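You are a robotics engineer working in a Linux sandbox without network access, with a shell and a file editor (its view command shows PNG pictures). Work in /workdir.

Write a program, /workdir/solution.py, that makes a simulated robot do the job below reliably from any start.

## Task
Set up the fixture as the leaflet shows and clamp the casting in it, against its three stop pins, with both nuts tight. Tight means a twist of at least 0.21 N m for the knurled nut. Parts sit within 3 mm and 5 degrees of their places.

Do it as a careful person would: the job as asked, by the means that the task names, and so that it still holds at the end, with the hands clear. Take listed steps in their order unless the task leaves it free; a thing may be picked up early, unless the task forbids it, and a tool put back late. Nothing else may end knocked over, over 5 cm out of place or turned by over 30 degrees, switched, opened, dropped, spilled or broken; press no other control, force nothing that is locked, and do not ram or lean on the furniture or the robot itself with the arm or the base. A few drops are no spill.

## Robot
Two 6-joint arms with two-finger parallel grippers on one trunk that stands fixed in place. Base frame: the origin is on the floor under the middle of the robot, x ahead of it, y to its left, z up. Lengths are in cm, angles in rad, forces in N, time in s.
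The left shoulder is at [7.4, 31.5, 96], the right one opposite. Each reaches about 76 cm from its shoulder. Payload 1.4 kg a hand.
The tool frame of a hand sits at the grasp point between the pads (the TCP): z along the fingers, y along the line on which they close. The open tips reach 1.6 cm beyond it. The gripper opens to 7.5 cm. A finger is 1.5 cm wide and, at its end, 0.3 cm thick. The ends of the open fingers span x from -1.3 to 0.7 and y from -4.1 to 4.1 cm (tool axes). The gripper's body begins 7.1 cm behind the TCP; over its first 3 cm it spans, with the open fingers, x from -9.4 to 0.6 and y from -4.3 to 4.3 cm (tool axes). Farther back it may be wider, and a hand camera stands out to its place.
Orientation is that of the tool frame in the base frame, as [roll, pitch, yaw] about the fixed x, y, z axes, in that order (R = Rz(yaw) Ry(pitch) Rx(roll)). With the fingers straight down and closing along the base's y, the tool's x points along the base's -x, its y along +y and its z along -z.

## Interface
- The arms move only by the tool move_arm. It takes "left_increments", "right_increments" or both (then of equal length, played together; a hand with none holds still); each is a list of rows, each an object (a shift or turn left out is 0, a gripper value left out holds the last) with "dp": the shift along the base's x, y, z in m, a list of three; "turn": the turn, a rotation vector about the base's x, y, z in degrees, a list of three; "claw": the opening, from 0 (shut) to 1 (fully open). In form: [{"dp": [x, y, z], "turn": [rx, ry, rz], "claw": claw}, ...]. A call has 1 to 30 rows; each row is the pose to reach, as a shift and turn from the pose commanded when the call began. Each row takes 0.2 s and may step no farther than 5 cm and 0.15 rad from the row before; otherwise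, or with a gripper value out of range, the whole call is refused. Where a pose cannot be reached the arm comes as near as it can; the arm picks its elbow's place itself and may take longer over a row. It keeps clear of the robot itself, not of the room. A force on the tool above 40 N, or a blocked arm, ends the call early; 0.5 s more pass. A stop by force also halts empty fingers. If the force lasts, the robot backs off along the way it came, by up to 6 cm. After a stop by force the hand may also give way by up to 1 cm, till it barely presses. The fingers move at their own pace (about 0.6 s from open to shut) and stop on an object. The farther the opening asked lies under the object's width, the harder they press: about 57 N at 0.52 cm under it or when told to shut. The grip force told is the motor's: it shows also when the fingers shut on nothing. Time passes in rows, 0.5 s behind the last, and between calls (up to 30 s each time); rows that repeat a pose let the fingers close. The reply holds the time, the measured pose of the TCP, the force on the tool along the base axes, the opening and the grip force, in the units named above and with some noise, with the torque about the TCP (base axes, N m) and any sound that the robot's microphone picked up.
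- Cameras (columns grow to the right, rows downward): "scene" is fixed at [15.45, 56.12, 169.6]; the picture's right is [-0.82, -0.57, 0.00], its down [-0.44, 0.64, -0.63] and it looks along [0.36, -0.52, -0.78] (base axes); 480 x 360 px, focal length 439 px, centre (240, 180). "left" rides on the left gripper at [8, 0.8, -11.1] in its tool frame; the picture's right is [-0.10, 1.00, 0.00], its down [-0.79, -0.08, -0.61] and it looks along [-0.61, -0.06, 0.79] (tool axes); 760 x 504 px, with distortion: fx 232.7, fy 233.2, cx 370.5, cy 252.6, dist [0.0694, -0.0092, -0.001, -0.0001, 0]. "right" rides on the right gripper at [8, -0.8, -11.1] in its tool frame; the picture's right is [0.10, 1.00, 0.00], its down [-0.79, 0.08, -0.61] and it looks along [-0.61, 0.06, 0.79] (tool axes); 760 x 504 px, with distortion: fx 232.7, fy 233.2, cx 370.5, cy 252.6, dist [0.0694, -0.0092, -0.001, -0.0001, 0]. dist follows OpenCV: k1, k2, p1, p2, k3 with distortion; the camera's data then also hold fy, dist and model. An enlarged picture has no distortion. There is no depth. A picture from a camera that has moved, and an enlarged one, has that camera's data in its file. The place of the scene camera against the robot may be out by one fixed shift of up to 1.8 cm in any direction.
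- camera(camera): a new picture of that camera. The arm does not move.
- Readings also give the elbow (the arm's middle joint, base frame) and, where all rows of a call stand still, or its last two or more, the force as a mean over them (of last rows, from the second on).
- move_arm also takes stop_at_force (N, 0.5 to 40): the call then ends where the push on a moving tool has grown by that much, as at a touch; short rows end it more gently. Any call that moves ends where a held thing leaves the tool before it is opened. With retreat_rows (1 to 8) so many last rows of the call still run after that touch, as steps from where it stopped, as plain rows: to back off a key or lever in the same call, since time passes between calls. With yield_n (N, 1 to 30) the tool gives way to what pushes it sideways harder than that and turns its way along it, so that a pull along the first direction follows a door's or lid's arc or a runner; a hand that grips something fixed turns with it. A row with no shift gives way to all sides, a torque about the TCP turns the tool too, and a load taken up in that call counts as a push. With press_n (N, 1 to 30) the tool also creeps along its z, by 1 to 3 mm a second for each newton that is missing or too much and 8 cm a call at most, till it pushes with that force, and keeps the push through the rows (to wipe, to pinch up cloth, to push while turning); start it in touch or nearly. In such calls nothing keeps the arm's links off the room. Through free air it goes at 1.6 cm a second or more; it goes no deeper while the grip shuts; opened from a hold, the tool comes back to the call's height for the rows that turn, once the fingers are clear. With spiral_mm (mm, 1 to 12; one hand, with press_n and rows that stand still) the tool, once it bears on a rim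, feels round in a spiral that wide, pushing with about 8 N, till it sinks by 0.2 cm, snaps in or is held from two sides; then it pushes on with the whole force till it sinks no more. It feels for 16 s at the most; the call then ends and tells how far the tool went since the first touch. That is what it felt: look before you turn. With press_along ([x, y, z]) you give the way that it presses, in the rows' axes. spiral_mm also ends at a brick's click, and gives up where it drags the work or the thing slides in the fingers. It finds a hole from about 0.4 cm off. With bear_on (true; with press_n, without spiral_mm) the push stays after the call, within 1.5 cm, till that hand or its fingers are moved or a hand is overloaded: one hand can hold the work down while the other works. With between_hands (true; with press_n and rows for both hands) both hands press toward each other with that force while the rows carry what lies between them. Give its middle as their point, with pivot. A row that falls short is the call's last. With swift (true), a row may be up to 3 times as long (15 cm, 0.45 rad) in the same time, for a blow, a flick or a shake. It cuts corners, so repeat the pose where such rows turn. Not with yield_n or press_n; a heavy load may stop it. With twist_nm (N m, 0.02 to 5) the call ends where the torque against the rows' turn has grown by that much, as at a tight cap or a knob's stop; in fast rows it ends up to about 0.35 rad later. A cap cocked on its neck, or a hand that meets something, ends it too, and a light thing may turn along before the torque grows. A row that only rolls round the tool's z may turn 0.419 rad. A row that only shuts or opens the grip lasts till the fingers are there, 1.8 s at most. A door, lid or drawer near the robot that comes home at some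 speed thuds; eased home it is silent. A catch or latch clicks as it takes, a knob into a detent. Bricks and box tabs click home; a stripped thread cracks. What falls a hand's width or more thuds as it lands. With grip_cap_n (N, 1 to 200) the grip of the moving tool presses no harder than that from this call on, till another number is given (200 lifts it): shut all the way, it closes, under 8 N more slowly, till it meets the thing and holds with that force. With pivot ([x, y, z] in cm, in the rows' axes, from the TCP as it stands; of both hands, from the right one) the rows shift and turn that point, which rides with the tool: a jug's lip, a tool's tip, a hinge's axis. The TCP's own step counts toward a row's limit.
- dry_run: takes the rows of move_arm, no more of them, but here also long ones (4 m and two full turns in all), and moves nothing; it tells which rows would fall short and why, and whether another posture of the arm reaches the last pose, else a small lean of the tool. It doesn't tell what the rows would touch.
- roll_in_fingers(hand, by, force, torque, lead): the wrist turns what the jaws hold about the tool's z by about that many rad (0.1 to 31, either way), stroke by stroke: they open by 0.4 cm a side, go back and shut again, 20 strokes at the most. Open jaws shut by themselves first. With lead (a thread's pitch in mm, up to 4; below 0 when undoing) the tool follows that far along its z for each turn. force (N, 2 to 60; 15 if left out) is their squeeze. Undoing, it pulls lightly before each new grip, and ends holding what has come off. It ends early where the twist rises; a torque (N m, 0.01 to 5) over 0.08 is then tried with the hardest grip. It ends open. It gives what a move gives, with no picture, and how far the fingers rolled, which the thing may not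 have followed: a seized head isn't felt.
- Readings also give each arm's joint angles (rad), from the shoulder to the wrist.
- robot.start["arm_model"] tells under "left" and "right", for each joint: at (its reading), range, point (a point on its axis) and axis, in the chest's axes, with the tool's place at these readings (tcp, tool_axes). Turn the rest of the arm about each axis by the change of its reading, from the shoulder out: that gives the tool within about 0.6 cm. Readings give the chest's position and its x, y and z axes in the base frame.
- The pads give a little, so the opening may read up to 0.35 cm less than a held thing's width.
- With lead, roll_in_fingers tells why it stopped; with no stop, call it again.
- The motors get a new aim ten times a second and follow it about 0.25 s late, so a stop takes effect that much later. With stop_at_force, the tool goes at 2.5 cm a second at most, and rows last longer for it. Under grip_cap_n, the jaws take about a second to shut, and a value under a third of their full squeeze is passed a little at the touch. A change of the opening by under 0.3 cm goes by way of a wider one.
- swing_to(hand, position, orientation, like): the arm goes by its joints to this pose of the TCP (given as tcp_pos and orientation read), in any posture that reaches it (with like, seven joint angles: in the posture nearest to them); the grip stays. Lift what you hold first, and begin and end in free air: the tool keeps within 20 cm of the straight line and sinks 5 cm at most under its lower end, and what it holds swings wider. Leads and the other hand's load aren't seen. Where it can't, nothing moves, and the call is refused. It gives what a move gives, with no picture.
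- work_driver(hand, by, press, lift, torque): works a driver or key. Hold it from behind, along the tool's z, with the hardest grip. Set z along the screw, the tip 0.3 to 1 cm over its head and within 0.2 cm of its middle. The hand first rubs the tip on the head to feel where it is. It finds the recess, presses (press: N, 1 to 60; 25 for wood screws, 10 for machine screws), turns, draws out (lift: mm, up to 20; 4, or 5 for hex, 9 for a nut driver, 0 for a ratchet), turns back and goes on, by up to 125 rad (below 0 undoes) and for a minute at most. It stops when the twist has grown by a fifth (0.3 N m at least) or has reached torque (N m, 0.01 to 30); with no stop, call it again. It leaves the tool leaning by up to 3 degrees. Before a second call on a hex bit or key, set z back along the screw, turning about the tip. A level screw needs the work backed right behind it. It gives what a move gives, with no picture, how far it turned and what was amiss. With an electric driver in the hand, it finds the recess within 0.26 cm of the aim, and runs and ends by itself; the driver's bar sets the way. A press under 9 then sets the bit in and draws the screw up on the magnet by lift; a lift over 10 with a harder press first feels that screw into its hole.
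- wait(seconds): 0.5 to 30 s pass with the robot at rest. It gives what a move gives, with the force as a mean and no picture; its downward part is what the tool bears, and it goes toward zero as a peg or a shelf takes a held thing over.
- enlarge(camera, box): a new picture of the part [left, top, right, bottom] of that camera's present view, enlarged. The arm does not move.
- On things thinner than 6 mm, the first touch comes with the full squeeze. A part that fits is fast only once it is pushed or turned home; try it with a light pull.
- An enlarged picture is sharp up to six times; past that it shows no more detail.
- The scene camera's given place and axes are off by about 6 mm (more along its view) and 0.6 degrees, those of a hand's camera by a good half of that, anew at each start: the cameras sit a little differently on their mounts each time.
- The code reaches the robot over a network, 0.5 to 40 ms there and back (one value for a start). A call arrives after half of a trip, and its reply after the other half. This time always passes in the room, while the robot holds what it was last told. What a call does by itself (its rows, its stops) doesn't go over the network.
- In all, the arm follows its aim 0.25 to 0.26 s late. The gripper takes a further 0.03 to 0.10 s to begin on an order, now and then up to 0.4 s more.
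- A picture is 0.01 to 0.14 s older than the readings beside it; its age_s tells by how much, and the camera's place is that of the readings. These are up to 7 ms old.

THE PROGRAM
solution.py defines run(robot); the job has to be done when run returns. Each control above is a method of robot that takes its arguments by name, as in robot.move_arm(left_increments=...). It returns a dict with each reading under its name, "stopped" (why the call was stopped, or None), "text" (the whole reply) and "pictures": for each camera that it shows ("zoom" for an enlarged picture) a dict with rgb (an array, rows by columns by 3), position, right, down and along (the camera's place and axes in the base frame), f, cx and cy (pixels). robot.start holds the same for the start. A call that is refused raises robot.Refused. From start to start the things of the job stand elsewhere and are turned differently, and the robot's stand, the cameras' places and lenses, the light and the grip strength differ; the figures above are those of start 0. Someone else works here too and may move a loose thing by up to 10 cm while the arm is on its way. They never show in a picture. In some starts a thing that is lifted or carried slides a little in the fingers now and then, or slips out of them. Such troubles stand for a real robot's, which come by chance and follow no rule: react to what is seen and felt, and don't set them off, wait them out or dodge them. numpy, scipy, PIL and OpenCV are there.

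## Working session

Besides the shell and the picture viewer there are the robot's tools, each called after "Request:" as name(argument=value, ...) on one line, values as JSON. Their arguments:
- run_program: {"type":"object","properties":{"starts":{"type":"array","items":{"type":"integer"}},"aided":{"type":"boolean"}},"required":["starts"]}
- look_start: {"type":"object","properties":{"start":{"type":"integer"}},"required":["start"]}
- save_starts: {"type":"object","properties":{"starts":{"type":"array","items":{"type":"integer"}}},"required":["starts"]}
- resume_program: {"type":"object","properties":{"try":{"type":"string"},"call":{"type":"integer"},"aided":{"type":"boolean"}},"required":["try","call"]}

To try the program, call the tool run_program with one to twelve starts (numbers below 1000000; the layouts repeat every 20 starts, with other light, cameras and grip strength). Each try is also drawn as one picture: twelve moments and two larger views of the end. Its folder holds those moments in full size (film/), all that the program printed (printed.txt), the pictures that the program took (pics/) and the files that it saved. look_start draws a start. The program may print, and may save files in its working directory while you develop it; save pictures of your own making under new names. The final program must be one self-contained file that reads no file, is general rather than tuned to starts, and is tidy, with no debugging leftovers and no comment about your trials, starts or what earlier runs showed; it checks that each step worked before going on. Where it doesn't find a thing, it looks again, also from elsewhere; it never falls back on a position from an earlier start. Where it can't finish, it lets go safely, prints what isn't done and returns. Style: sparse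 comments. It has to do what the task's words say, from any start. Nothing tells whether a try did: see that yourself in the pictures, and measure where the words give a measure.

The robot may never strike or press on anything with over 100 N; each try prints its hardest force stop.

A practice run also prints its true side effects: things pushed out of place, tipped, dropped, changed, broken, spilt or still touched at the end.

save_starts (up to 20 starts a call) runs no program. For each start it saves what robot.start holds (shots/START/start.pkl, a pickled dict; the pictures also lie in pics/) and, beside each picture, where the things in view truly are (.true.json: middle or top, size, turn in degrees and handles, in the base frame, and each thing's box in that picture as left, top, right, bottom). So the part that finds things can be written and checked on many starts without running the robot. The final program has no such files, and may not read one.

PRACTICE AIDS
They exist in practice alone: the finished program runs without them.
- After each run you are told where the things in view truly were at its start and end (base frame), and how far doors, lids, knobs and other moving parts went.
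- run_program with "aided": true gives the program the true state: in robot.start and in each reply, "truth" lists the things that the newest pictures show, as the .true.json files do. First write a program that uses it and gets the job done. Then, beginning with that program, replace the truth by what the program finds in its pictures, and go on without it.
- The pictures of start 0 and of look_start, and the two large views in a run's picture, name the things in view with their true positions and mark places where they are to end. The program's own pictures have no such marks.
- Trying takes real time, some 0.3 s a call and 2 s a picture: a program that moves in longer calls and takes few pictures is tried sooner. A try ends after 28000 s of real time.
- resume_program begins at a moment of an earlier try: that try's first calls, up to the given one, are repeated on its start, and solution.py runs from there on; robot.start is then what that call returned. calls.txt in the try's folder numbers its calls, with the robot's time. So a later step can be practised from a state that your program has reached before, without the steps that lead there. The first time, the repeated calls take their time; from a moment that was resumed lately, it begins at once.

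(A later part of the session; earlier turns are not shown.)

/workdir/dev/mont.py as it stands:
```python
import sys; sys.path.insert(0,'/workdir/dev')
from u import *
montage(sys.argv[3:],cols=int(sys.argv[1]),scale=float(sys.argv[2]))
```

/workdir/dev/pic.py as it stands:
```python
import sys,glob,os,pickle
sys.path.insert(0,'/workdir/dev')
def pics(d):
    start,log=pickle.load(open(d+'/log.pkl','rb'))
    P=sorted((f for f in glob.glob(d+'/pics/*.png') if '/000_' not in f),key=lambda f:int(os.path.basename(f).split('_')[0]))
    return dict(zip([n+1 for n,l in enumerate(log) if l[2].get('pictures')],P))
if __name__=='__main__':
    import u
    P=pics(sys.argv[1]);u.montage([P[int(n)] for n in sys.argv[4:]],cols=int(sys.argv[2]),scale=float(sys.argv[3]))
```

Request:
run_program(starts=[4,6])

```text
start 4: the program ran to its end; ended at 1370 s after 647 calls; force stops 0; side effects: none; picture: runs/032_start4/film.png
truly, at the start (base frame, cm): rest pad middle [53.3, 31.7, 76.0], turned -90.0 degrees; rest pad middle [53.3, 22.7, 76.0], turned -90.0 degrees; rest pad middle [58.7, 27.2, 76.0], turned -90.0 degrees; stop pin middle [58.7, 31.7, 77.3], turned -90.0 degrees; stop pin middle [58.8, 18.3, 77.3], turned -90.0 degrees; stop pin middle [53.3, 18.3, 77.3], turned -90.0 degrees; heel post middle [53.3, 27.2, 77.1], turned -90.0 degrees; heel post middle [58.7, 22.8, 77.1], turned -90.0 degrees; master casting middle [49.8, -25.1, 76.3], turned -87.0 degrees; strap clamp middle [56.8, -38.1, 76.2], turned -85.0 degrees; thick washer middle [53.4, 39.5, 76.1], turned -90.0 degrees; strap clamp middle [56.4, -42.9, 76.2], turned -91.0 degrees; thick washer middle [58.6, 39.5, 76.1], turned -90.0 degrees; knurled nut middle [41.1,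 28.8, 74.9], turned -95.0 degrees; knurled nut middle [41.6, 16.9, 74.9], turned -125.0 degrees
truly, at the end (base frame, cm): rest pad middle [55.9, 3.5, 76.0], turned -90.0 degrees; rest pad middle [48.3, 29.7, 74.9], turned 41.0 degrees; rest pad middle [52.0, -6.0, 76.0], turned -69.0 degrees; stop pin middle [58.7, 31.7, 77.3], turned -90.0 degrees; stop pin middle [57.8, 7.2, 77.3], turned 14.0 degrees; stop pin middle [57.8, -5.5, 77.3], turned -61.0 degrees; heel post middle [53.3, 27.2, 77.1], turned -103.0 degrees; heel post middle [58.7, 22.8, 77.1], turned -90.0 degrees; master casting middle [49.8, -25.1, 76.3], turned -87.0 degrees; strap clamp middle [56.8, -38.1, 76.2], turned -85.0 degrees; thick washer middle [53.4, 39.5, 76.1], turned -90.0 degrees; strap clamp middle [56.4, -42.9, 76.2], turned -91.0 degrees; thick washer middle [58.6, 39.5, 76.1], turned -90.0 degrees; knurled nut middle [41.0, 28.8, 74.9], turned -95.0 degrees; knurled nut middle [41.6, 16.9, 74.9], turned -125.0 degrees
rest pad 1: the rest pad has slipped in the fingers.
rest pad 2: the rest pad has slipped in the fingers.
rest pad 2: the rest pad does not sit in its place.
rest pad 3: no rest pad is found.
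rest pad 3: no rest pad is found.
rest pad 3: no rest pad is found.
stop pin 1: the stop pin has slipped in the fingers.
stop pin 2: the stop pin has slipped in the fingers.
Not done: stop pin 3, heel post 1, heel post 2, casting, far strap, near strap, far washer, near washer, far knurled nut, near knurled nut.

start 6: the program ran to its end; ended at 1338 s after 649 calls; force stops 0; side effects: none; picture: runs/032_start6/film.png
truly, at the start (base frame, cm): rest pad middle [53.3, 31.7, 76.0], turned -90.0 degrees; rest pad middle [53.3, 22.7, 76.0], turned -90.0 degrees; rest pad middle [58.7, 27.2, 76.0], turned -90.0 degrees; stop pin middle [58.7, 31.7, 77.3], turned -90.0 degrees; stop pin middle [58.8, 18.3, 77.3], turned -90.0 degrees; stop pin middle [53.3, 18.3, 77.3], turned -90.0 degrees; heel post middle [53.3, 27.2, 77.1], turned -90.0 degrees; heel post middle [58.7, 22.8, 77.1], turned -90.0 degrees; master casting middle [49.9, -24.9, 76.3], turned -88.0 degrees; strap clamp middle [56.8, -36.8, 76.2], turned -91.0 degrees; thick washer middle [53.4, 39.5, 76.1], turned -90.0 degrees; strap clamp middle [56.5, -43.7, 76.2], turned -80.0 degrees; thick washer middle [58.6, 39.5, 76.1], turned -90.0 degrees; knurled nut middle [46.8, 28.0, 74.9], turned -115.0 degrees; knurled nut middle [40.1, 17.8, 74.9], turned -80.0 degrees
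truly, at the end (base frame, cm): rest pad middle [52.0, -6.0, 76.0], turned -129.0 degrees; rest pad middle [55.9, 3.5, 76.0], turned 16.0 degrees; rest pad middle [48.1, 3.5, 76.0], turned -169.0 degrees; stop pin middle [50.0, -9.3, 77.3], turned 74.0 degrees; stop pin middle [57.8, 7.2, 77.3], turned -124.0 degrees; stop pin middle [57.8, -5.5, 77.3], turned -15.0 degrees; heel post middle [53.3, 27.2, 77.1], turned -90.0 degrees; heel post middle [58.7, 22.8, 77.1], turned -90.0 degrees; master casting middle [49.9, -24.9, 76.3], turned -88.0 degrees; strap clamp middle [56.8, -36.8, 76.2], turned -91.0 degrees; thick washer middle [53.4, 39.5, 76.1], turned -90.0 degrees; strap clamp middle [56.5, -43.7, 76.2], turned -80.0 degrees; thick washer middle [58.6, 39.5, 76.1], turned -90.0 degrees; knurled nut middle [46.8, 28.0, 74.9], turned -115.0 degrees; knurled nut middle [40.1, 17.8, 74.9], turned -80.0 degrees
rest pad 1: the rest pad has slipped in the fingers.
rest pad 2: the rest pad has slipped in the fingers.
rest pad 3: the rest pad has slipped in the fingers.
stop pin 1: the stop pin has slipped in the fingers.
stop pin 2: the stop pin has slipped in the fingers.
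stop pin 3: the stop pin has slipped in the fingers.
Not done: heel post 1, heel post 2, casting, far strap, near strap, far washer, near washer, far knurled nut, near knurled nut.
```

```bash
cd /workdir; for s in 4 6; do echo == $s; grep -E "STEP|WITHDRAW|HUNT|EXAMINE|MOVE|STOPPED|TEXT|DROP|NOVEL|INSPECT|grip 0" runs/032_start$s/dbg.txt | cut -c1-230; done
```

```text
== 4
000 STEP finding the plate and the parts 0.0 0.09
022 STEP rest pad 1 44.0 58.33
031   grip 0 1.68 58.4 [ 0.07  0.03  0.05  0.08 -0.20  0.06]
033 DROP rest pad [  1.24  23.40   5.78]
035 WITHDRAW the rest pad has slipped in the fingers 62.5 86.06
043 NOVEL 9.67 [23, 24, 25] [  0.50  25.00   0.60] [ 1.22 22.82 -0.00] [ 11.50   7.00   0.60] [-4.25  6.00  0.60]
046 EXAMINE rest pad [  0.50  25.00   0.60] True rest pad [  1.33  24.51   1.36] lean179 yaw0
046 MOVE left rest pad [  1.33  24.51   1.36] lean179 yaw0 17.57 grasp 0.25 h24 t55 l0 o3.8 at0.7 len0 -> [-8.00 34.00 -2.00] h75 t-35 l0 => lean 90 dir -105 yaw -14
053 EXAMINE rest pad [  0.65  25.08   1.37] True rest pad [  1.34  24.48   1.37] lean179 yaw0
053 MOVE left rest pad [  1.34  24.48   1.37] lean179 yaw0 16.52 grasp 0.48 h54 t40 l0 o2.8 at0.7 len0 -> [-8.00 30.00 -2.00] h0 t25 l0 => lean 165 dir 180 yaw -55
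060   grip 0 1.65 57.8 [-0.14  0.02  0.03  0.63  0.22 -0.04]
072 EXAMINE rest pad [-8.10 29.96 -0.49] True rest pad [-8.59 30.01 -0.91] lean177 yaw0
072 MOVE left rest pad [-8.59 30.01 -0.91] lean177 yaw0 19.04 grasp 0.11 h74 t-35 l0 o3.8 at0.7 len0 -> [-8.00 38.00 -2.00] h15 t55 l0 => lean 91 dir 15 yaw -75
077 EXAMINE rest pad [-8.58 30.01 -0.90] True rest pad [-8.54 30.01 -0.91] lean180 yaw0
077 MOVE left rest pad [-8.54 30.01 -0.91] lean180 yaw0 19.62 grasp 0.39 h44 t-20 l0 o3.8 at0.7 len0 -> [-8.00 30.00 -2.00] h0 t25 l0 => lean 135 dir 0 yaw -54
095   grip 0 1.64 58.0 [ 0.27 -0.16 -0.02 -0.24 -0.54  0.31]
115 EXAMINE rest pad [-8.49 29.99 -0.50] False 
121 NOVEL 11.46 [23, 24, 25] [-9.50 30.50 -1.40] [ 1.22 22.82 -0.00] [  9.75 -39.25  -1.40] [-0.50 23.00  0.60] [-4.50  3.00  0.60] [-10.50   9.75   0.60]
132 EXAMINE rest pad [-9.50 30.50 -1.40] False 
137 EXAMINE rest pad [ 1.22 22.82 -0.00] False 
142 EXAMINE rest pad [  9.75 -39.25  -1.40] False 
147 EXAMINE rest pad [-4.50  3.00  0.60] False 
152 EXAMINE rest pad [-10.50   9.75   0.60] False 
159   grip 0 1.64 58.0 [-0.00  0.06  0.01  0.19  0.00  0.12]
181 INSPECT rest pad 0.81* 0.37 0.34 [-0.03 -0.00 -0.02  0.04 -0.05 -0.00]
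181 STEP rest pad 2 411.7 538.6
192   grip 0 1.65 58.3 [ 0.09 -0.03  0.03 -0.10 -0.25 -0.05]
194 DROP rest pad [  5.71   6.93  11.06]
195 TEXT heard: thud
196 WITHDRAW the rest pad has slipped in the fingers 440.2 566.99
203 NOVEL 9.67 [184, 185, 186] [  7.75  11.25   0.60] [ 6.70 27.32 -0.01] [  4.75  28.25   0.60] [-5.25  2.00  0.60]
206 EXAMINE rest pad [  7.75  11.25   0.60] True rest pad [  8.05  11.60   0.06] lean2 yaw0
213   grip 0 1.63 58.6 [-0.00  0.00 -0.01  0.00  0.01 -0.00]
238 INSPECT rest pad 0.47 0.34 0.17 None
240 INSPECT rest pad 0.32 0.36 0.26 None
242 INSPECT rest pad 0.35 0.32 0.22 None
242 WITHDRAW the rest pad does not sit in its place 511.8 672.64
249 NOVEL 8.64 [184, 185, 186] [-1.00 -5.25  0.60] [ 6.70 27.32 -0.01] [-5.00  4.00  0.60] [-18.00   3.25  -1.40] [-18.00  -4.00  -1.40] [  4.75  28.00   0.60]
252 EXAMINE rest pad [-1.00 -5.25  0.60] True rest pad [-0.60 -5.51  1.53] lean178 yaw0
252 MOVE left rest pad [-0.60 -5.51  1.53] lean178 yaw0 10.79 grasp 0.57 h-162 t-35 l0 o3.8 at0.7 len0 -> [-7.00  8.50  0.00] h-30 t55 l0 => lean 91 dir -30 yaw 63
257 EXAMINE rest pad [-0.60 -5.51  1.54] True rest pad [-0.59 -5.53  1.51] lean179 yaw0
257 MOVE left rest pad [-0.59 -5.53  1.51] lean179 yaw0 10.33 grasp 0.59 h-15 t55 l0 o3.8 at0.7 len0 -> [-8.00 34.00 -2.00] h75 t-35 l0 => lean 91 dir -105 yaw 160
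264   grip 0 1.62 57.2 [ 0.04  0.03  0.02 -0.03 -0.19  0.14]
278 EXAMINE rest pad [-7.63 34.29 -1.18] True rest pad [-9.43 33.65 -1.10] lean89 yaw-12
278 MOVE left rest pad [-9.43 33.65 -1.10] lean89 yaw-12 10.11 grasp 0.60 h78 t25 l0 o3.8 at0.7 len0 -> [-8.00 34.00 -2.00] h-60 t25 l0 => lean 89 dir 120 yaw -150
287   grip 0 1.64 57.8 [ 0.03 -0.02 -0.00 -0.05 -0.08 -0.01]
303 EXAMINE rest pad [-8.02 33.89 -1.23] True rest pad [-10.23  33.65  -1.20] lean91 yaw-148
303 MOVE left rest pad [-10.23  33.65  -1.20] lean91 yaw-148 14.87 grasp 0.57 h122 t-35 l0 o3.8 at0.7 len0 -> [-8.00 30.00 -2.00] h0 t55 l0 => lean 1 dir 0 yaw 90
310   grip 0 1.61 58.2 [ 0.05  0.06  0.01  0.08  0.09  0.00]
323 EXAMINE rest pad [-7.99 29.91 -0.62] True rest pad [-7.74 29.94 -1.07] lean3 yaw-0
329   grip 0 1.64 58.0 [ 0.00  0.06 -0.00  0.18 -0.00  0.10]
345 INSPECT rest pad 0.75* 0.46 0.18 [-0.02  0.02 -0.02 -0.16 -0.11  0.00]
345 STEP rest pad 3 753.8 992.41
355 NOVEL 8.92 [348, 349, 350] [-5.00  5.50  0.60]
360 EXAMINE rest pad [-5.00  5.50  0.60] False 
360 WITHDRAW no rest pad is found 778.9 1029.22
365 NOVEL 8.77 [348, 349, 350] [-18.00   3.25  -1.40] [-18.00  -5.00  -1.40] [-5.00  5.25  0.60] [-11.00  14.00  -1.40]
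370 EXAMINE rest pad [-18.00   3.25  -1.40] False 
375 EXAMINE rest pad [-18.00  -5.00  -1.40] False 
380 EXAMINE rest pad [-5.00  5.25  0.60] False 
385 EXAMINE rest pad [-11.00  14.00  -1.40] False 
385 WITHDRAW no rest pad is found 833.3 1101.64
390 NOVEL 9.88 [348, 349, 350] [-18.00   5.75  -1.40] [-10.50  -3.00   0.60] [-5.25  5.25  0.60]
395 EXAMINE rest pad [-18.00   5.75  -1.40] False 
400 EXAMINE rest pad [-10.50  -3.00   0.60] False 
405 EXAMINE rest pad [-5.25  5.25  0.60] False 
405 WITHDRAW no rest pad is found 876.7 1160.23
405 STEP stop pin 1 876.7 1160.24
420   grip 0 1.28 58.1 [ 0.03 -0.02  0.02 -0.05 -0.04 -0.04]
422 DROP stop pin [ 6.22 -0.00  9.90]
423 TEXT heard: thud
424 WITHDRAW the stop pin has slipped in the fingers 903.6 1193.9
431 NOVEL 9.61 [406, 407, 408] [ 6.75 -0.50  0.60] [  1.24  18.30   1.29] [  0.25  19.50   0.60] [-10.50   9.75   0.60] [-5.75  1.75  0.60] [-11.25  14.00  -1.40]
436 EXAMINE stop pin [ 6.75 -0.50  0.60] True stop pin [ 7.43 -1.15  0.72] lean89 yaw55
436 MOVE left stop pin [ 7.43 -1.15  0.72] lean89 yaw55 7.7 grasp 0.50 h-35 t37 l0 o3.4 at3.0 len0 -> [-7.00  8.50  0.00] h75 t40 l0 => lean 86 dir 75 yaw 165
451   grip 0 1.23 58.2 [-0.10 -0.13  0.00 -0.36  0.32 -0.26]
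464 EXAMINE stop pin [-7.35  8.49  0.69] True stop pin [-7.07  7.08  0.77] lean92 yaw162
464 MOVE left stop pin [-7.07  7.08  0.77] lean92 yaw162 14.06 grasp 0.60 h72 t-35 l0 o3.4 at1.8 len0 -> [-7.00  8.50  0.00] h-30 t55 l0 => lean 2 dir -30 yaw 60
473   grip 0 1.28 57.3 [ 0.05 -0.01  0.01 -0.00 -0.07 -0.00]
487 EXAMINE stop pin [-7.05  8.51  2.69] True stop pin [-7.06  8.57  1.56] lean0 yaw0
494   grip 0 1.28 57.9 [ 0.01  0.01  0.01  0.03 -0.02  0.04]
526 INSPECT stop pin 0.85* 0.66 0.60 [ 0.01 -0.02  0.03 -0.56 -0.21  0.00]
526 STEP stop pin 2 1097.1 1456.07
538   grip 0 1.28 57.8 [-0.02  0.01 -0.01 -0.01  0.09  0.18]
540 DROP stop pin [  5.90  18.55   5.23]
542 WITHDRAW the stop pin has slipped in the fingers 1127.2 1492.21
550 NOVEL 10.64 [529, 530, 531] [18.00 21.75 -1.40] [  6.76  18.30   1.30] [  5.50  19.50   0.60] [-8.25  2.00  0.60] [-14.75  14.50  -1.40] [-8.50  7.00  0.60]
553 EXAMINE stop pin [18.00 21.75 -1.40] True stop pin [19.48 22.85 -1.42] lean89 yaw3
553 MOVE left stop pin [19.48 22.85 -1.42] lean89 yaw3 8.17 grasp -0.22 h3 t44 l0 o7.4 at1.3 len1 -> [-8.00 38.00 -2.00] h15 t25 l0 => lean 90 dir -75 yaw 15
562   grip 0 5.25 57.7 [ 0.09 -0.12 -0.01  0.31 -0.47  0.13]
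576 EXAMINE stop pin [-8.24 37.98 -1.28] True stop pin [-9.97 38.41 -1.48] lean89 yaw17
576 MOVE left stop pin [-9.97 38.41 -1.48] lean89 yaw17 22.66 grasp 0.52 h107 t25 l0 o3.4 at1.8 len0 -> [-7.00  8.50  0.00] h-105 t25 l0 => lean 89 dir 75 yaw 165
583   grip 0 1.24 58.2 [-0.00  0.01  0.02  0.10  0.00 -0.04]
596 EXAMINE stop pin [-7.19  8.61  0.69] True stop pin [-7.56  7.38  0.78] lean91 yaw165
596 MOVE left stop pin [-7.56  7.38  0.78] lean91 yaw165 16.01 grasp 0.60 h75 t-35 l0 o3.4 at1.8 len0 -> [-7.00  8.50  0.00] h-30 t55 l0 => lean 1 dir -30 yaw 60
604   grip 0 1.27 58.2 [ 0.02 -0.01  0.01 -0.14 -0.13 -0.07]
617 EXAMINE stop pin [-7.10  8.39  2.72] True stop pin [-7.05  8.42  1.59] lean0 yaw0
624   grip 0 1.27 58.2 [ 0.02  0.03  0.00  0.08 -0.06  0.06]
645 INSPECT stop pin 0.86* 0.56 0.50 [ 0.05 -0.06 -0.02 -0.29 -0.26  0.00]
645 WITHDRAW None 1360.0 1826.22
== 6
000 STEP finding the plate and the parts 0.0 0.12
022 STEP rest pad 1 45.5 61.62
031   grip 0 1.7 52.7 [-0.08 -0.01 -0.17 -0.14  0.24  0.29]
033 DROP rest pad [  3.55   3.53  10.37]
034 TEXT heard: thud
035 WITHDRAW the rest pad has slipped in the fingers 66.8 92.5
043 NOVEL 9.6 [23, 24, 25] [ 5.75  2.25  0.60] [ 1.53 22.75 -0.01] [  0.25  24.25   0.60]
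046 EXAMINE rest pad [ 5.75  2.25  0.60] True rest pad [ 5.08  2.44  1.01] lean91 yaw62
046 MOVE left rest pad [ 5.08  2.44  1.01] lean91 yaw62 10.83 grasp 0.35 h-28 t40 l0 o3.0 at-0.8 len0 -> [-8.00 30.00 -2.00] h0 t40 l0 => lean 91 dir -0 yaw 90
055   grip 0 0.84 53.0 [-0.05 -0.08 -0.04 -0.01  0.04 -0.04]
067 EXAMINE rest pad [-8.06 30.05 -1.13] True rest pad [-8.05 29.72 -1.08] lean93 yaw90
067 MOVE left rest pad [-8.05 29.72 -1.08] lean93 yaw90 18.4 grasp 0.23 h105 t-5 l0 o4.8 at-0.0 len1 -> [-10.50  36.00  -2.00] h-15 t25 l0 => lean 90 dir -105 yaw -15
074   grip 0 2.79 53.2 [ 0.02  0.01 -0.00  0.01 -0.06  0.06]
089 EXAMINE rest pad [-10.43  35.92  -1.01] True rest pad [-10.43  35.49  -1.46] lean89 yaw-24
089 MOVE left rest pad [-10.43  35.49  -1.46] lean89 yaw-24 18.96 grasp 0.34 h-114 t-35 l0 o3.8 at0.7 len0 -> [-8.00 30.00 -2.00] h0 t55 l0 => lean 1 dir 180 yaw 90
096   grip 0 1.63 52.8 [ 0.05 -0.00 -0.01  0.09 -0.10 -0.01]
108 EXAMINE rest pad [-8.03 30.07 -0.67] True rest pad [-7.88 29.92 -1.02] lean2 yaw-0
115   grip 0 1.65 52.4 [ 0.03 -0.03  0.01 -0.04 -0.06 -0.16]
148 INSPECT rest pad 0.80* 0.50 0.24 [-0.01  0.00 -0.01  0.11 -0.65  0.00]
148 STEP rest pad 2 299.9 403.17
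161   grip 0 1.66 52.5 [-0.07  0.04 -0.05  0.14  0.23 -0.04]
163 DROP rest pad [  4.57  10.39  11.52]
164 TEXT heard: thud
165 WITHDRAW the rest pad has slipped in the fingers 330.1 431.9
172 NOVEL 8.32 [151, 152, 153] [  4.50  10.25   0.60] [ 1.53 31.79 -0.01] [  0.25  33.00   0.60] [-6.25  4.50  0.60]
175 EXAMINE rest pad [  4.50  10.25   0.60] True rest pad [  4.40  10.26   1.39] lean2 yaw0
181   grip 0 1.65 52.9 [ 0.02 -0.04  0.00 -0.15 -0.04 -0.19]
210 INSPECT rest pad 0.77* 0.32 0.22 [-0.03  0.03 -0.01 -0.23  0.04 -0.00]
210 STEP rest pad 3 389.9 511.04
221   grip 0 1.64 53.2 [ 0.05 -0.01 -0.03 -0.04 -0.18  0.05]
223 DROP rest pad [-4.04  3.39  7.34]
225 WITHDRAW the rest pad has slipped in the fingers 421.2 543.95
233 NOVEL 8.17 [213, 214, 215] [-3.00  5.75  0.60] [ 7.04 27.27 -0.01] [  5.50  28.25   0.60]
236 EXAMINE rest pad [-3.00  5.75  0.60] True rest pad [-3.31  4.84  1.00] lean90 yaw155
236 MOVE left rest pad [-3.31  4.84  1.00] lean90 yaw155 14.18 grasp 0.50 h-25 t10 l0 o4.8 at-0.0 len1 -> [-10.50  24.00  -2.00] h15 t25 l0 => lean 90 dir 105 yaw -165
245   grip 0 2.72 52.5 [-0.01 -0.01  0.01  0.01  0.02 -0.01]
259 EXAMINE rest pad [-10.42  23.88  -1.12] True rest pad [-10.57  23.49  -1.38] lean92 yaw-163
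259 MOVE left rest pad [-10.57  23.49  -1.38] lean92 yaw-163 17.44 grasp 0.38 h107 t-35 l0 o3.8 at0.7 len0 -> [-8.00 30.00 -2.00] h0 t55 l0 => lean 2 dir 0 yaw 90
273   grip 0 1.63 53.4 [-0.03 -0.07 -0.00 -0.20 -0.20 -0.27]
287 EXAMINE rest pad [-7.96 30.11 -0.68] True rest pad [-7.88 29.81 -0.94] lean3 yaw-0
293   grip 0 1.63 53.2 [ 0.12 -0.06 -0.01 -0.01 -0.38 -0.08]
326 INSPECT rest pad 0.76* 0.71 0.20 [-0.04  0.01 -0.00 -0.20  0.33  0.00]
326 STEP stop pin 1 608.1 786.16
336   grip 0 1.29 53.0 [-0.04 -0.10 -0.04 -0.26  0.10 -0.26]
338 DROP stop pin [ 5.61 -5.27  7.72]
340 WITHDRAW the stop pin has slipped in the fingers 636.7 817.65
348 NOVEL 8.08 [328, 329, 330] [ 6.50 -9.00  0.60] [  1.58  18.22   1.29] [  0.75  19.75   0.60]
351 EXAMINE stop pin [ 6.50 -9.00  0.60] True stop pin [ 5.77 -6.57  1.15] lean89 yaw17
351 MOVE left stop pin [ 5.77 -6.57  1.15] lean89 yaw17 9.56 grasp 0.34 h-58 t48 l0 o3.4 at1.8 len0 -> [-7.00  8.50  0.00] h-30 t40 l0 => lean 97 dir -30 yaw 60
358   grip 0 1.26 53.2 [ 0.14  0.17  0.01 -0.12  0.08  0.11]
371 EXAMINE stop pin [-7.06  8.66  0.69] True stop pin [-8.57  8.49  0.36] lean87 yaw60
371 MOVE left stop pin [-8.57  8.49  0.36] lean87 yaw60 15.62 grasp 0.21 h-30 t25 l0 o2.4 at1.8 len0 -> [-7.00  8.50  0.00] h75 t25 l0 => lean 87 dir 75 yaw 165
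378   grip 0 1.25 53.2 [ 0.01  0.06 -0.01  0.25 -0.05  0.33]
390 EXAMINE stop pin [-7.24  8.57  0.65] True stop pin [-7.68  7.35  0.77] lean91 yaw165
390 MOVE left stop pin [-7.68  7.35  0.77] lean91 yaw165 13.93 grasp 0.60 h75 t-35 l0 o3.4 at1.8 len0 -> [-7.00  8.50  0.00] h-30 t55 l0 => lean 1 dir -30 yaw 60
397   grip 0 1.26 53.0 [ 0.06  0.20 -0.01 -0.53  0.31  0.42]
411 EXAMINE stop pin [-7.08  8.50  2.68] True stop pin [-7.13  8.57  1.57] lean0 yaw0
417   grip 0 1.3 53.5 [ 0.01  0.02  0.00  0.11 -0.06 -0.04]
434 INSPECT stop pin 0.87* 0.57 0.52 [ 0.05 -0.05  0.00  0.10  0.07  0.00]
434 STEP stop pin 2 845.3 1110.13
446   grip 0 1.27 52.9 [ 0.08  0.02 -0.01  0.06 -0.23  0.06]
448 DROP stop pin [ 5.87  7.17  6.01]
450 WITHDRAW the stop pin has slipped in the fingers 875.1 1144.56
458 NOVEL 9.45 [437, 438, 439] [ 6.25  7.25  0.60] [  7.14  18.20   1.30] [  6.00  19.50   0.60] [12.75 13.25 -1.40] [-4.50  1.25  0.60]
461 EXAMINE stop pin [ 6.25  7.25  0.60] True stop pin [ 5.72  7.24  0.16] lean1 yaw0
473   grip 0 1.25 52.8 [ 0.03 -0.01 -0.01 -0.01 -0.02  0.00]
489 INSPECT stop pin 0.79* 0.54 0.43 [ 0.04 -0.05  0.01 -0.51 -0.50  0.00]
489 STEP stop pin 3 929.3 1224.54
499   grip 0 1.3 53.1 [ 0.01 -0.05 -0.03 -0.11 -0.03 -0.15]
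501 DROP stop pin [  6.52  14.34   9.38]
502 TEXT heard: thud
503 WITHDRAW the stop pin has slipped in the fingers 957.9 1257.23
511 NOVEL 9.94 [491, 492, 493] [ 3.75 14.25 -1.40] [  7.15  31.78   1.30] [  6.00  32.75   0.60]
514 EXAMINE stop pin [ 3.75 14.25 -1.40] True stop pin [ 5.44 14.23 -0.57] lean89 yaw-96
514 MOVE left stop pin [ 5.44 14.23 -0.57] lean89 yaw-96 12.03 grasp 0.04 h-96 t33 l0 o7.4 at1.3 len1 -> [-10.50  36.00  -2.00] h-15 t25 l0 => lean 90 dir -105 yaw -15
519 EXAMINE stop pin [ 4.15 14.38 -0.55] True stop pin [ 5.06 14.34 -1.12] lean87 yaw-97
519 MOVE left stop pin [ 5.06 14.34 -1.12] lean87 yaw-97 13.79 grasp -0.06 h-7 t40 l0 o3.4 at1.8 len0 -> [-10.50  24.00  -2.00] h-75 t40 l0 => lean 87 dir 105 yaw -165
528   grip 0 0.0 35.9 [ 0.18  0.91  0.08  0.74 -0.32  0.96]
532 EXAMINE stop pin [ 3.80 14.50 -1.47] True stop pin [ 5.18 14.31 -1.01] lean88 yaw-97
532 MOVE left stop pin [ 5.18 14.31 -1.01] lean88 yaw-97 15.45 grasp -0.18 h-7 t14 l0 o3.4 at3.0 len0 -> [-10.50  24.00  -2.00] h-75 t10 l0 => lean 84 dir 105 yaw -165
541   grip 0 0.0 36.1 [ 0.12  0.97 -0.02  1.18 -0.11  0.37]
547 EXAMINE stop pin [ 3.91 14.57 -1.35] True stop pin [ 5.11 14.77 -1.04] lean89 yaw-96
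547 MOVE left stop pin [ 5.11 14.77 -1.04] lean89 yaw-96 16.21 grasp -0.23 h-96 t22 l0 o7.4 at1.3 len1 -> [-10.50  36.00  -2.00] h-15 t25 l0 => lean 90 dir -105 yaw -15
557   grip 0 5.3 53.2 [-0.25  0.19 -0.25  0.57  0.66  0.15]
579 EXAMINE stop pin [-10.61  35.91  -1.35] False 
585 NOVEL 16.52 [491, 492, 493] [-11.00  36.00  -1.40] [  7.15  31.78   1.30] [  6.00  33.00   0.60]
590 EXAMINE stop pin [-11.00  36.00  -1.40] True stop pin [-10.14  36.81  -1.61] lean89 yaw-12
590 MOVE left stop pin [-10.14  36.81  -1.61] lean89 yaw-12 19.14 grasp 0.39 h-102 t-35 l0 o3.4 at1.8 len0 -> [-7.00  8.50  0.00] h-30 t55 l0 => lean 1 dir 150 yaw 60
599   grip 0 1.28 53.2 [ 0.05 -0.01  0.01 -0.02 -0.09  0.00]
613 EXAMINE stop pin [-7.04  8.55  2.68] True stop pin [-7.10  8.58  1.57] lean0 yaw0
622   grip 0 1.28 52.9 [ 0.01  0.00  0.00 -0.00 -0.01  0.01]
647 INSPECT stop pin 0.87* 0.55 0.47 [ 0.05 -0.04 -0.01 -0.10 -0.01 -0.00]
647 WITHDRAW None 1328.3 1777.78
```

View /workdir/runs/032_start4/film.png

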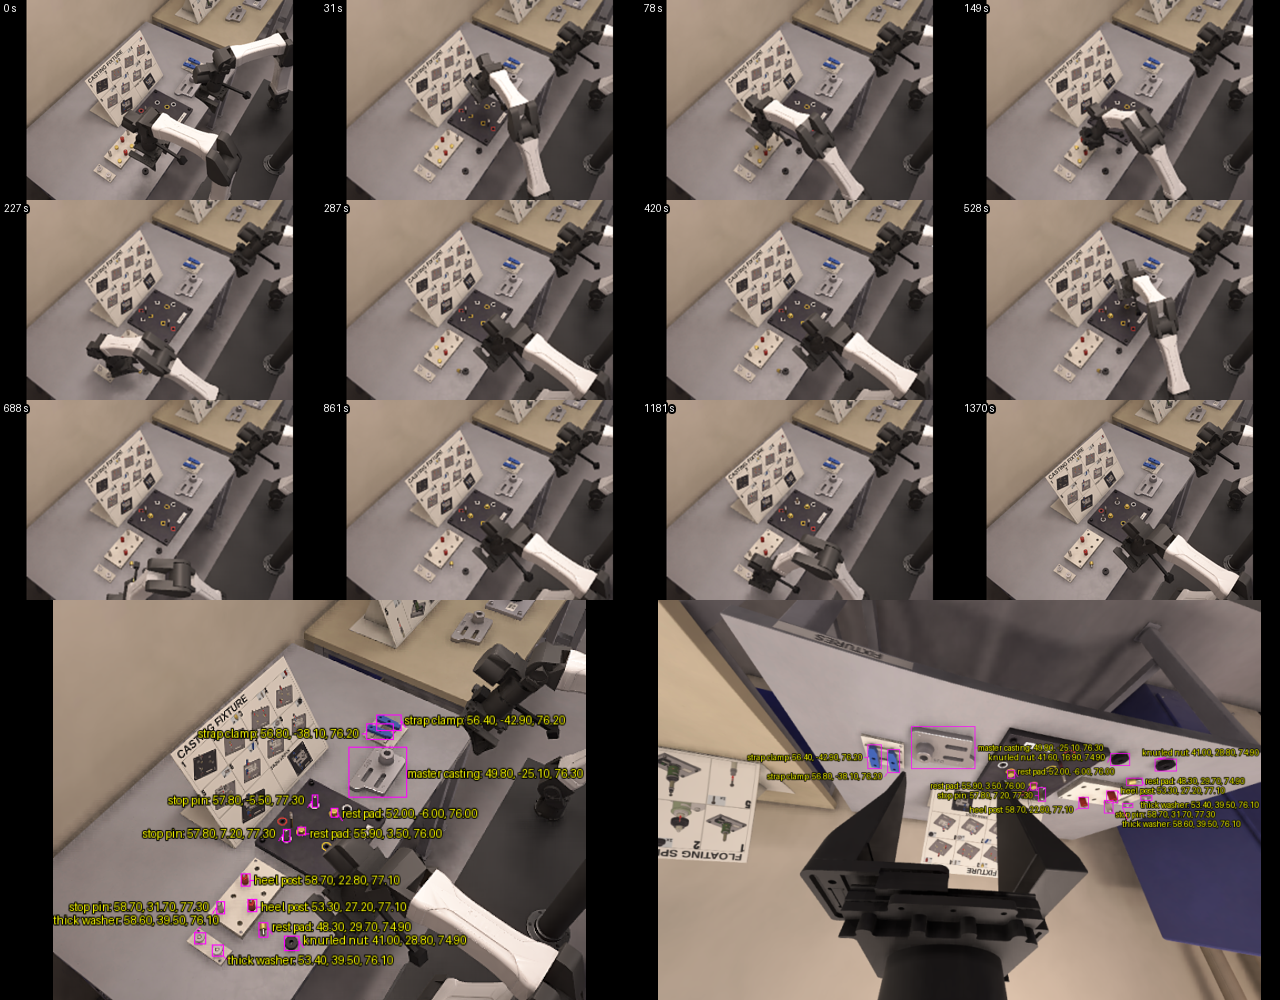

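```bash
cd /workdir; sed -n '/^046/,/^053/p;/^072/,/^078/p;/^09[0-9]/,/^122/p' runs/032_start4/dbg.txt | cut -c1-220 | head -120; python3 dev/pic.py runs/032_start4 3 0.6 46 49 75 110 112 115 119 120 206
```

```text
046  sight [  0.50  25.00   0.60] 5.21 m1.51 rest pad [  1.33  24.51   1.36] lean179 yaw0; m1.37 rest pad [ 1.38 24.50 -0.09] lean1 yaw0; m1.17 rest pad [  1.25  24.52   0.32] lean0 yaw0; m0.85 rest pad [  2.08  24.45   
046 EXAMINE rest pad [  0.50  25.00   0.60] True rest pad [  1.33  24.51   1.36] lean179 yaw0
046 MOVE left rest pad [  1.33  24.51   1.36] lean179 yaw0 17.57 grasp 0.25 h24 t55 l0 o3.8 at0.7 len0 -> [-8.00 34.00 -2.00] h75 t-35 l0 => lean 90 dir -105 yaw -14
047   travel l [-0.21 -0.03  0.08 -0.05 -0.35 -0.13] elb 2.05 fr [ 0.02  0.02  0.19 -0.12  0.15  0.11] [ 0.21  0.54  0.42  0.60  0.28  0.30]
048  again rest pad True 0.75* 0.18 0.29 0.25 [-0.68  0.57 -0.01  0.20  3.17 -0.01]
050  again rest pad False 0.38 [ 0.00  0.00  0.00  0.00  0.00  0.00]
051   travel l [-0.16 -0.18 -0.01 -0.20  0.06 -0.19] elb 0.96 fr [ 0.02 -0.03  0.29 -0.05  0.03  0.12] [ 0.21  0.52  0.45  0.57  0.33  0.30]
052  reg l True 0.91/542 [ 0.00 -0.12 -0.03  0.07 -0.04 -0.01]
053  sight [  0.65  25.08   1.37] 4.63 m1.44 rest pad [  1.34  24.48   1.37] lean179 yaw0; m1.35 rest pad [ 1.42 24.45 -0.13] lean1 yaw0; m1.01 rest pad [  1.27  24.52   0.44] lean1 yaw-0; m0.71 rest pad [  1.55  24.43  
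072  sight [-8.10 29.96 -0.49] 2.41 m1.42 rest pad [-8.59 30.01 -0.91] lean177 yaw0; m0.98 rest pad [-9.07 30.16 -0.92] lean2 yaw0; m0.70 rest pad [-8.76 29.61 -1.07] lean75 yaw-69; m0.47 rest pad [-8.05 29.69 -1.57] lea
072 EXAMINE rest pad [-8.10 29.96 -0.49] True rest pad [-8.59 30.01 -0.91] lean177 yaw0
072 MOVE left rest pad [-8.59 30.01 -0.91] lean177 yaw0 19.04 grasp 0.11 h74 t-35 l0 o3.8 at0.7 len0 -> [-8.00 38.00 -2.00] h15 t55 l0 => lean 91 dir 15 yaw -75
073   travel l [ 0.14 -0.15  0.10  0.08 -0.03  0.01] elb 1.25 fr [ 0.02 -0.20  0.21 -0.17  0.00  0.06] [ 0.14  0.68  0.40  0.51  0.39  0.23]
074  again rest pad False 0.79 [ 0.00  0.00  0.00  0.00  0.00  0.00]
075   travel l [-0.12 -0.13 -0.19 -0.11  0.47 -0.07] elb 1.65 fr [ 0.02 -0.07  0.21 -0.14  0.00  0.10] [ 0.14  0.72  0.40  0.50  0.39  0.22]
076  reg l True 0.85/587 [ 0.02  0.09  0.00 -0.05  0.00  0.23]
077  sight [-8.58 30.01 -0.90] 2.37 m1.50 rest pad [-8.54 30.01 -0.91] lean180 yaw0; m0.86 rest pad [-9.10 30.14 -0.96] lean2 yaw0; m0.55 rest pad [-8.64 29.58 -1.18] lean75 yaw-68; m0.48 rest pad [-8.06 29.70 -1.48] lea
077 EXAMINE rest pad [-8.58 30.01 -0.90] True rest pad [-8.54 30.01 -0.91] lean180 yaw0
077 MOVE left rest pad [-8.54 30.01 -0.91] lean180 yaw0 19.62 grasp 0.39 h44 t-20 l0 o3.8 at0.7 len0 -> [-8.00 30.00 -2.00] h0 t25 l0 => lean 135 dir 0 yaw -54
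078   travel l [ 0.05  0.18  0.12 -0.05  0.42  0.12] elb 1.12 fr [ 0.02  0.12  0.21 -0.02  0.02  0.06] [ 0.14  0.78  0.40  0.46  0.39  0.23]
090   nudge [ 0.10  0.01 -0.18] -> [ 0.06 -0.01 -0.18] [-0.00 -0.00 -0.10]
091   nudge [ 0.06 -0.01 -0.18] -> [ 0.06 -0.03 -0.19] [-0.00 -0.10 -0.20]
092   nudge [ 0.06 -0.03 -0.19] -> [ 0.05 -0.05 -0.19] [ 0.20 -0.00  0.00]
093   nudge [ 0.05 -0.05 -0.19] -> [ 0.05 -0.05 -0.19] [ 0.20 -0.00  0.00]
094   go [ 0.06 -0.08 -0.17  0.00 -0.11 -0.05] F [-4.70 -0.10  4.90]
095   grip 0 1.64 58.0 [ 0.27 -0.16 -0.02 -0.24 -0.54  0.31]
096   go [ 0.13  0.08  0.56  0.25 -0.34 -0.16] F [-1.50  0.20 -1.60]
097   travel l [ 0.34 -0.12  0.35  0.02 -0.72 -0.21] elb 2.08 fr [-0.04  0.24  0.12 -0.31  0.02  0.15] [ 0.16  0.83  0.37  0.57  0.42  0.34]
098  reg l True 0.83/408 [ 0.10  0.05  0.03 -0.15 -0.06 -0.36]
099  held True 0.70 0.71 0.56 0.62 0.80* [ 0.12 -0.03 -0.23 -0.44  2.76 -0.18] at [-9.62 30.13  3.44] 135.83 -53.1
100   go [ 0.26 -0.08  0.39 -0.04 -0.86 -0.17] F [ 0.40  0.50  1.20]
101   go [ 0.32  0.01  0.16  0.07 -0.72  0.01] F [-0.10  0.50  5.50]
103   grip 3.24 3.28 0.1 [ 0.01 -0.00  0.00 -0.02 -0.01  0.05]
104   go [ 0.20  0.02  0.22 -0.00 -0.06  0.05] F [-0.40  0.70 -2.00]
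105   travel l [-0.26 -0.11  0.08  0.00  0.23 -0.16] elb 1.65 fr [ 0.00 -0.03  0.06 -0.20 -0.00  0.13] [ 0.19  0.74  0.49  0.67  0.40  0.33]
106  reg l True 0.86/598 [-0.05  0.00 -0.01  0.31  0.10  0.14]
107  sight [-8.49 29.99 -0.50] 1.81 m0.98 rest pad [-8.68 30.14 -0.94] lean2 yaw0; m0.86 rest pad [-8.77 30.14 -0.74] lean113 yaw93; m0.77 rest pad [-7.63 30.18 -1.39] lean62 yaw-87; m0.73 rest pad [-8.79 30.08 -1.22] le
108   travel l [ 0.06  0.02 -0.11  0.58  0.31 -0.64] elb 2.03 fr [ 0.09  0.14  0.05 -0.19  0.12  0.04] [ 0.23  0.64  0.48  0.68  0.35  0.29]
109  sight [-8.49 29.99 -0.50] 0.62 m0.48 rest pad [-9.05 29.71 -1.09] lean73 yaw-65
110   travel l [-0.16 -0.01  0.16 -0.37  0.23  0.34] elb 1.65 fr [ 0.03  0.05  0.05 -0.12  0.12  0.04] [ 0.26  0.60  0.48  0.64  0.35  0.29]
111  reg l False 0.44/78 0.44/77 0.44/77 0.44/77 0.44/77 [ 0.00  0.00  0.00  0.00  0.00  0.00]
112  sight [-8.49 29.99 -0.50] 1.19 m0.78 rest pad [-8.73 30.14 -0.98] lean111 yaw86; m0.74 rest pad [-7.63 30.08 -1.43] lean73 yaw-95; m0.66 rest pad [-8.90 30.19 -1.17] lean94 yaw84
113   travel l [-0.07  0.02 -0.06 -0.09  0.38 -0.23] elb 1.66 fr [ 0.03  0.14  0.03 -0.06  0.07 -0.06] [ 0.26  0.63  0.47  0.62  0.37  0.34]
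114  reg l True 0.61/244 [-0.05  0.04 -0.08  0.03  0.16  0.10]
115  sight [-8.49 29.99 -0.50] 1.73 m0.85 rest pad [-8.73 30.05 -0.80] lean110 yaw98; m0.82 rest pad [-8.90 29.95 -0.90] lean108 yaw101; m0.72 rest pad [-7.59 30.15 -1.36] lean72 yaw-81; m0.65 rest pad [-8.60 30.02 -0.97
115 EXAMINE rest pad [-8.49 29.99 -0.50] False 
116   travel l [ 0.04 -0.01 -0.00 -0.32 -0.04  0.41] elb 2.03 fr [-0.04  0.15  0.03 -0.08 -0.00  0.03] [ 0.23  0.62  0.47  0.60  0.32  0.39]
117  reg l True 0.88/627 [-0.15  0.22  0.03 -0.06 -0.19 -0.14]
118  reg r True 0.88/709 [-0.02 -0.02 -0.01 -0.07  0.04  0.01]
121 NOVEL 11.46 [23, 24, 25] [-9.50 30.50 -1.40] [ 1.22 22.82 -0.00] [  9.75 -39.25  -1.40] [-0.50 23.00  0.60] [-4.50  3.00  0.60] [-10.50   9.75   0.60]
122   travel l [-0.01  0.08 -0.03  0.12  0.16 -0.18] elb 1.71 fr [-0.07  0.20  0.01 -0.06  0.02  0.03] [ 0.24  0.65  0.47  0.59  0.31  0.39]Traceback (most recent call last):
  File "/workdir/dev/pic.py", line 9, in <module>
    P=pics(sys.argv[1]);u.montage([P[int(n)] for n in sys.argv[4:]],cols=int(sys.argv[2]),scale=float(sys.argv[3]))
                                   ~^^^^^^^^
KeyError: 49
```

View /tmp/m.png

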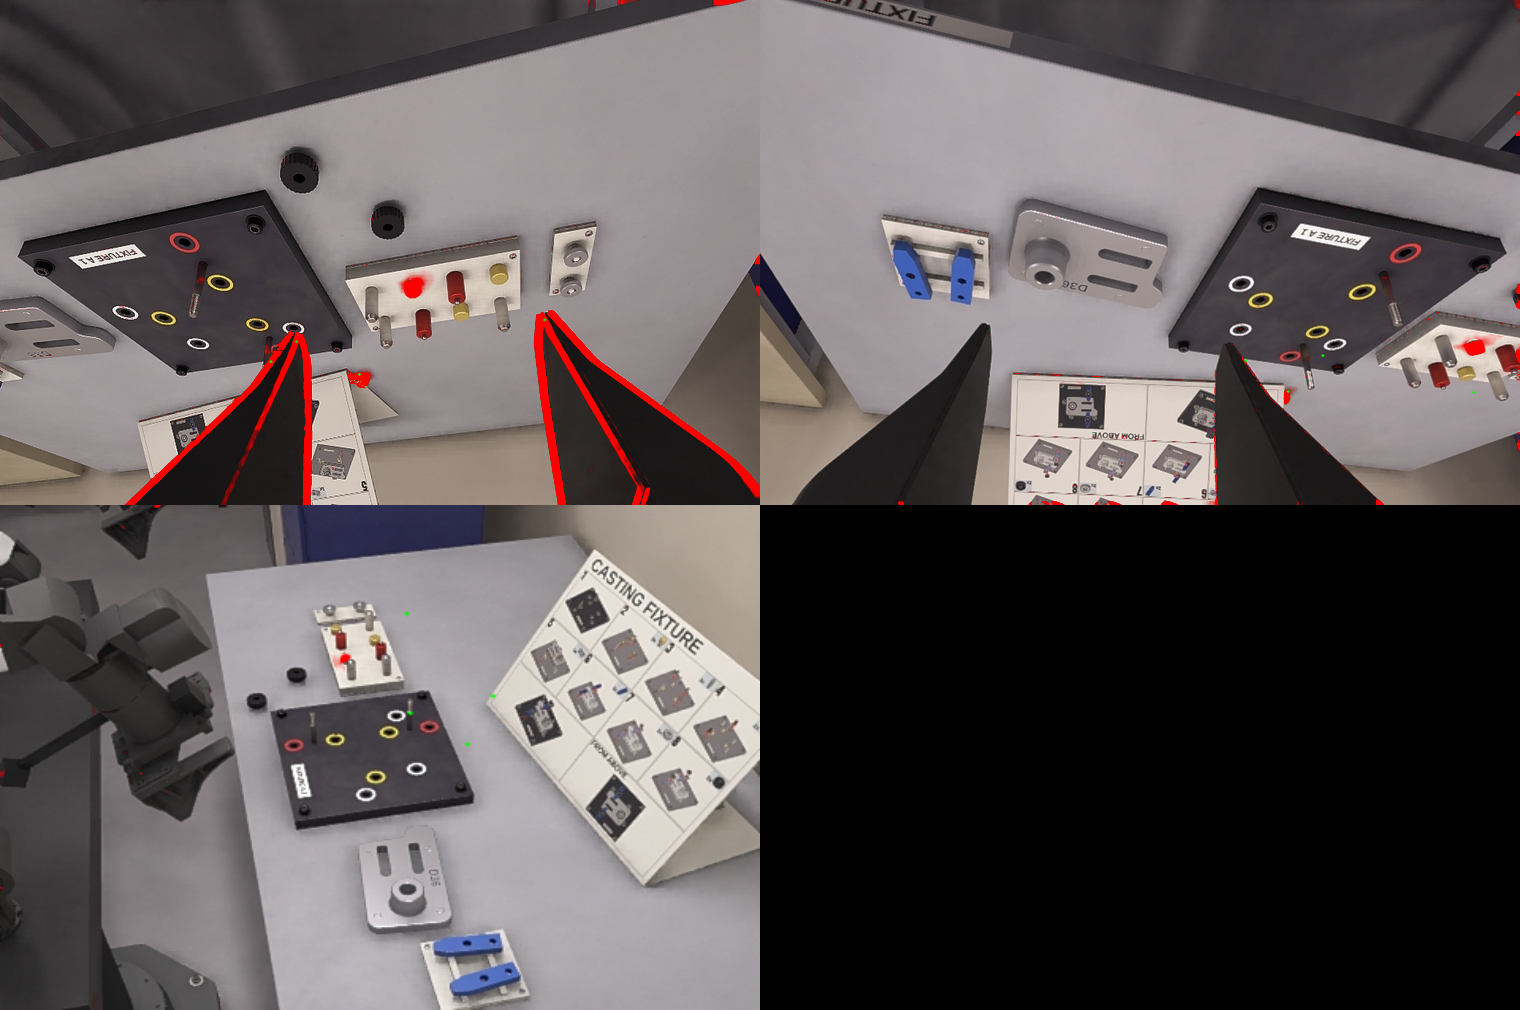

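```bash
cd /workdir; d=runs/032_start4; python3 dev/mont.py 3 0.66 $d/o_046.jpg $d/o_048.jpg $d/o_050.jpg $d/o_074.jpg $d/o_107.jpg $d/o_109.jpg $d/o_115.jpg $d/o_206.jpg $d/o_238.jpg
```

```text
Traceback (most recent call last):
  File "/workdir/dev/mont.py", line 3, in <module>
    montage(sys.argv[3:],cols=int(sys.argv[1]),scale=float(sys.argv[2]))
    ~~~~~~~^^^^^^^^^^^^^^^^^^^^^^^^^^^^^^^^^^^^^^^^^^^^^^^^^^^^^^^^^^^^^
  File "/workdir/dev/u.py", line 17, in montage
    ims=[Image.open(f).convert('RGB') if isinstance(f,str) else Image.fromarray(f) for f in fs]
         ~~~~~~~~~~^^^
FileNotFoundError: [Errno 2] No such file or directory: 'runs/032_start4/o_050.jpg'
```

View /tmp/m.png

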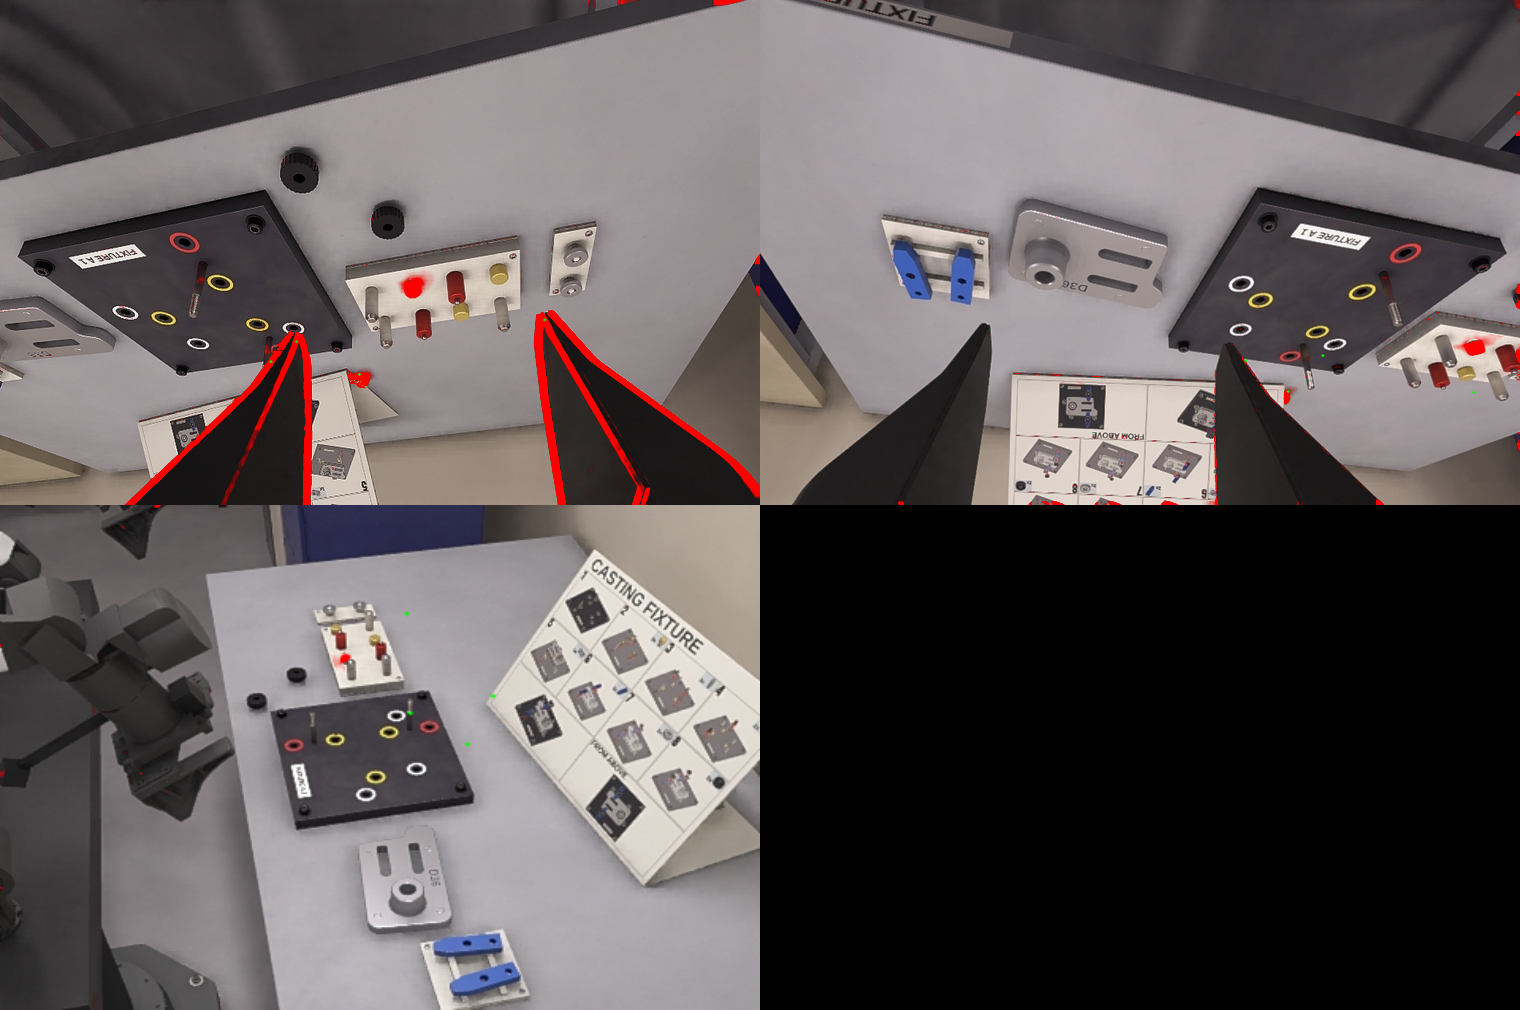

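```bash
cd /workdir; python3 dev/pic.py runs/032_start4 3 0.66 46 48 50 74 107 109 115 206 238 && echo ok
```

```text
ok
```

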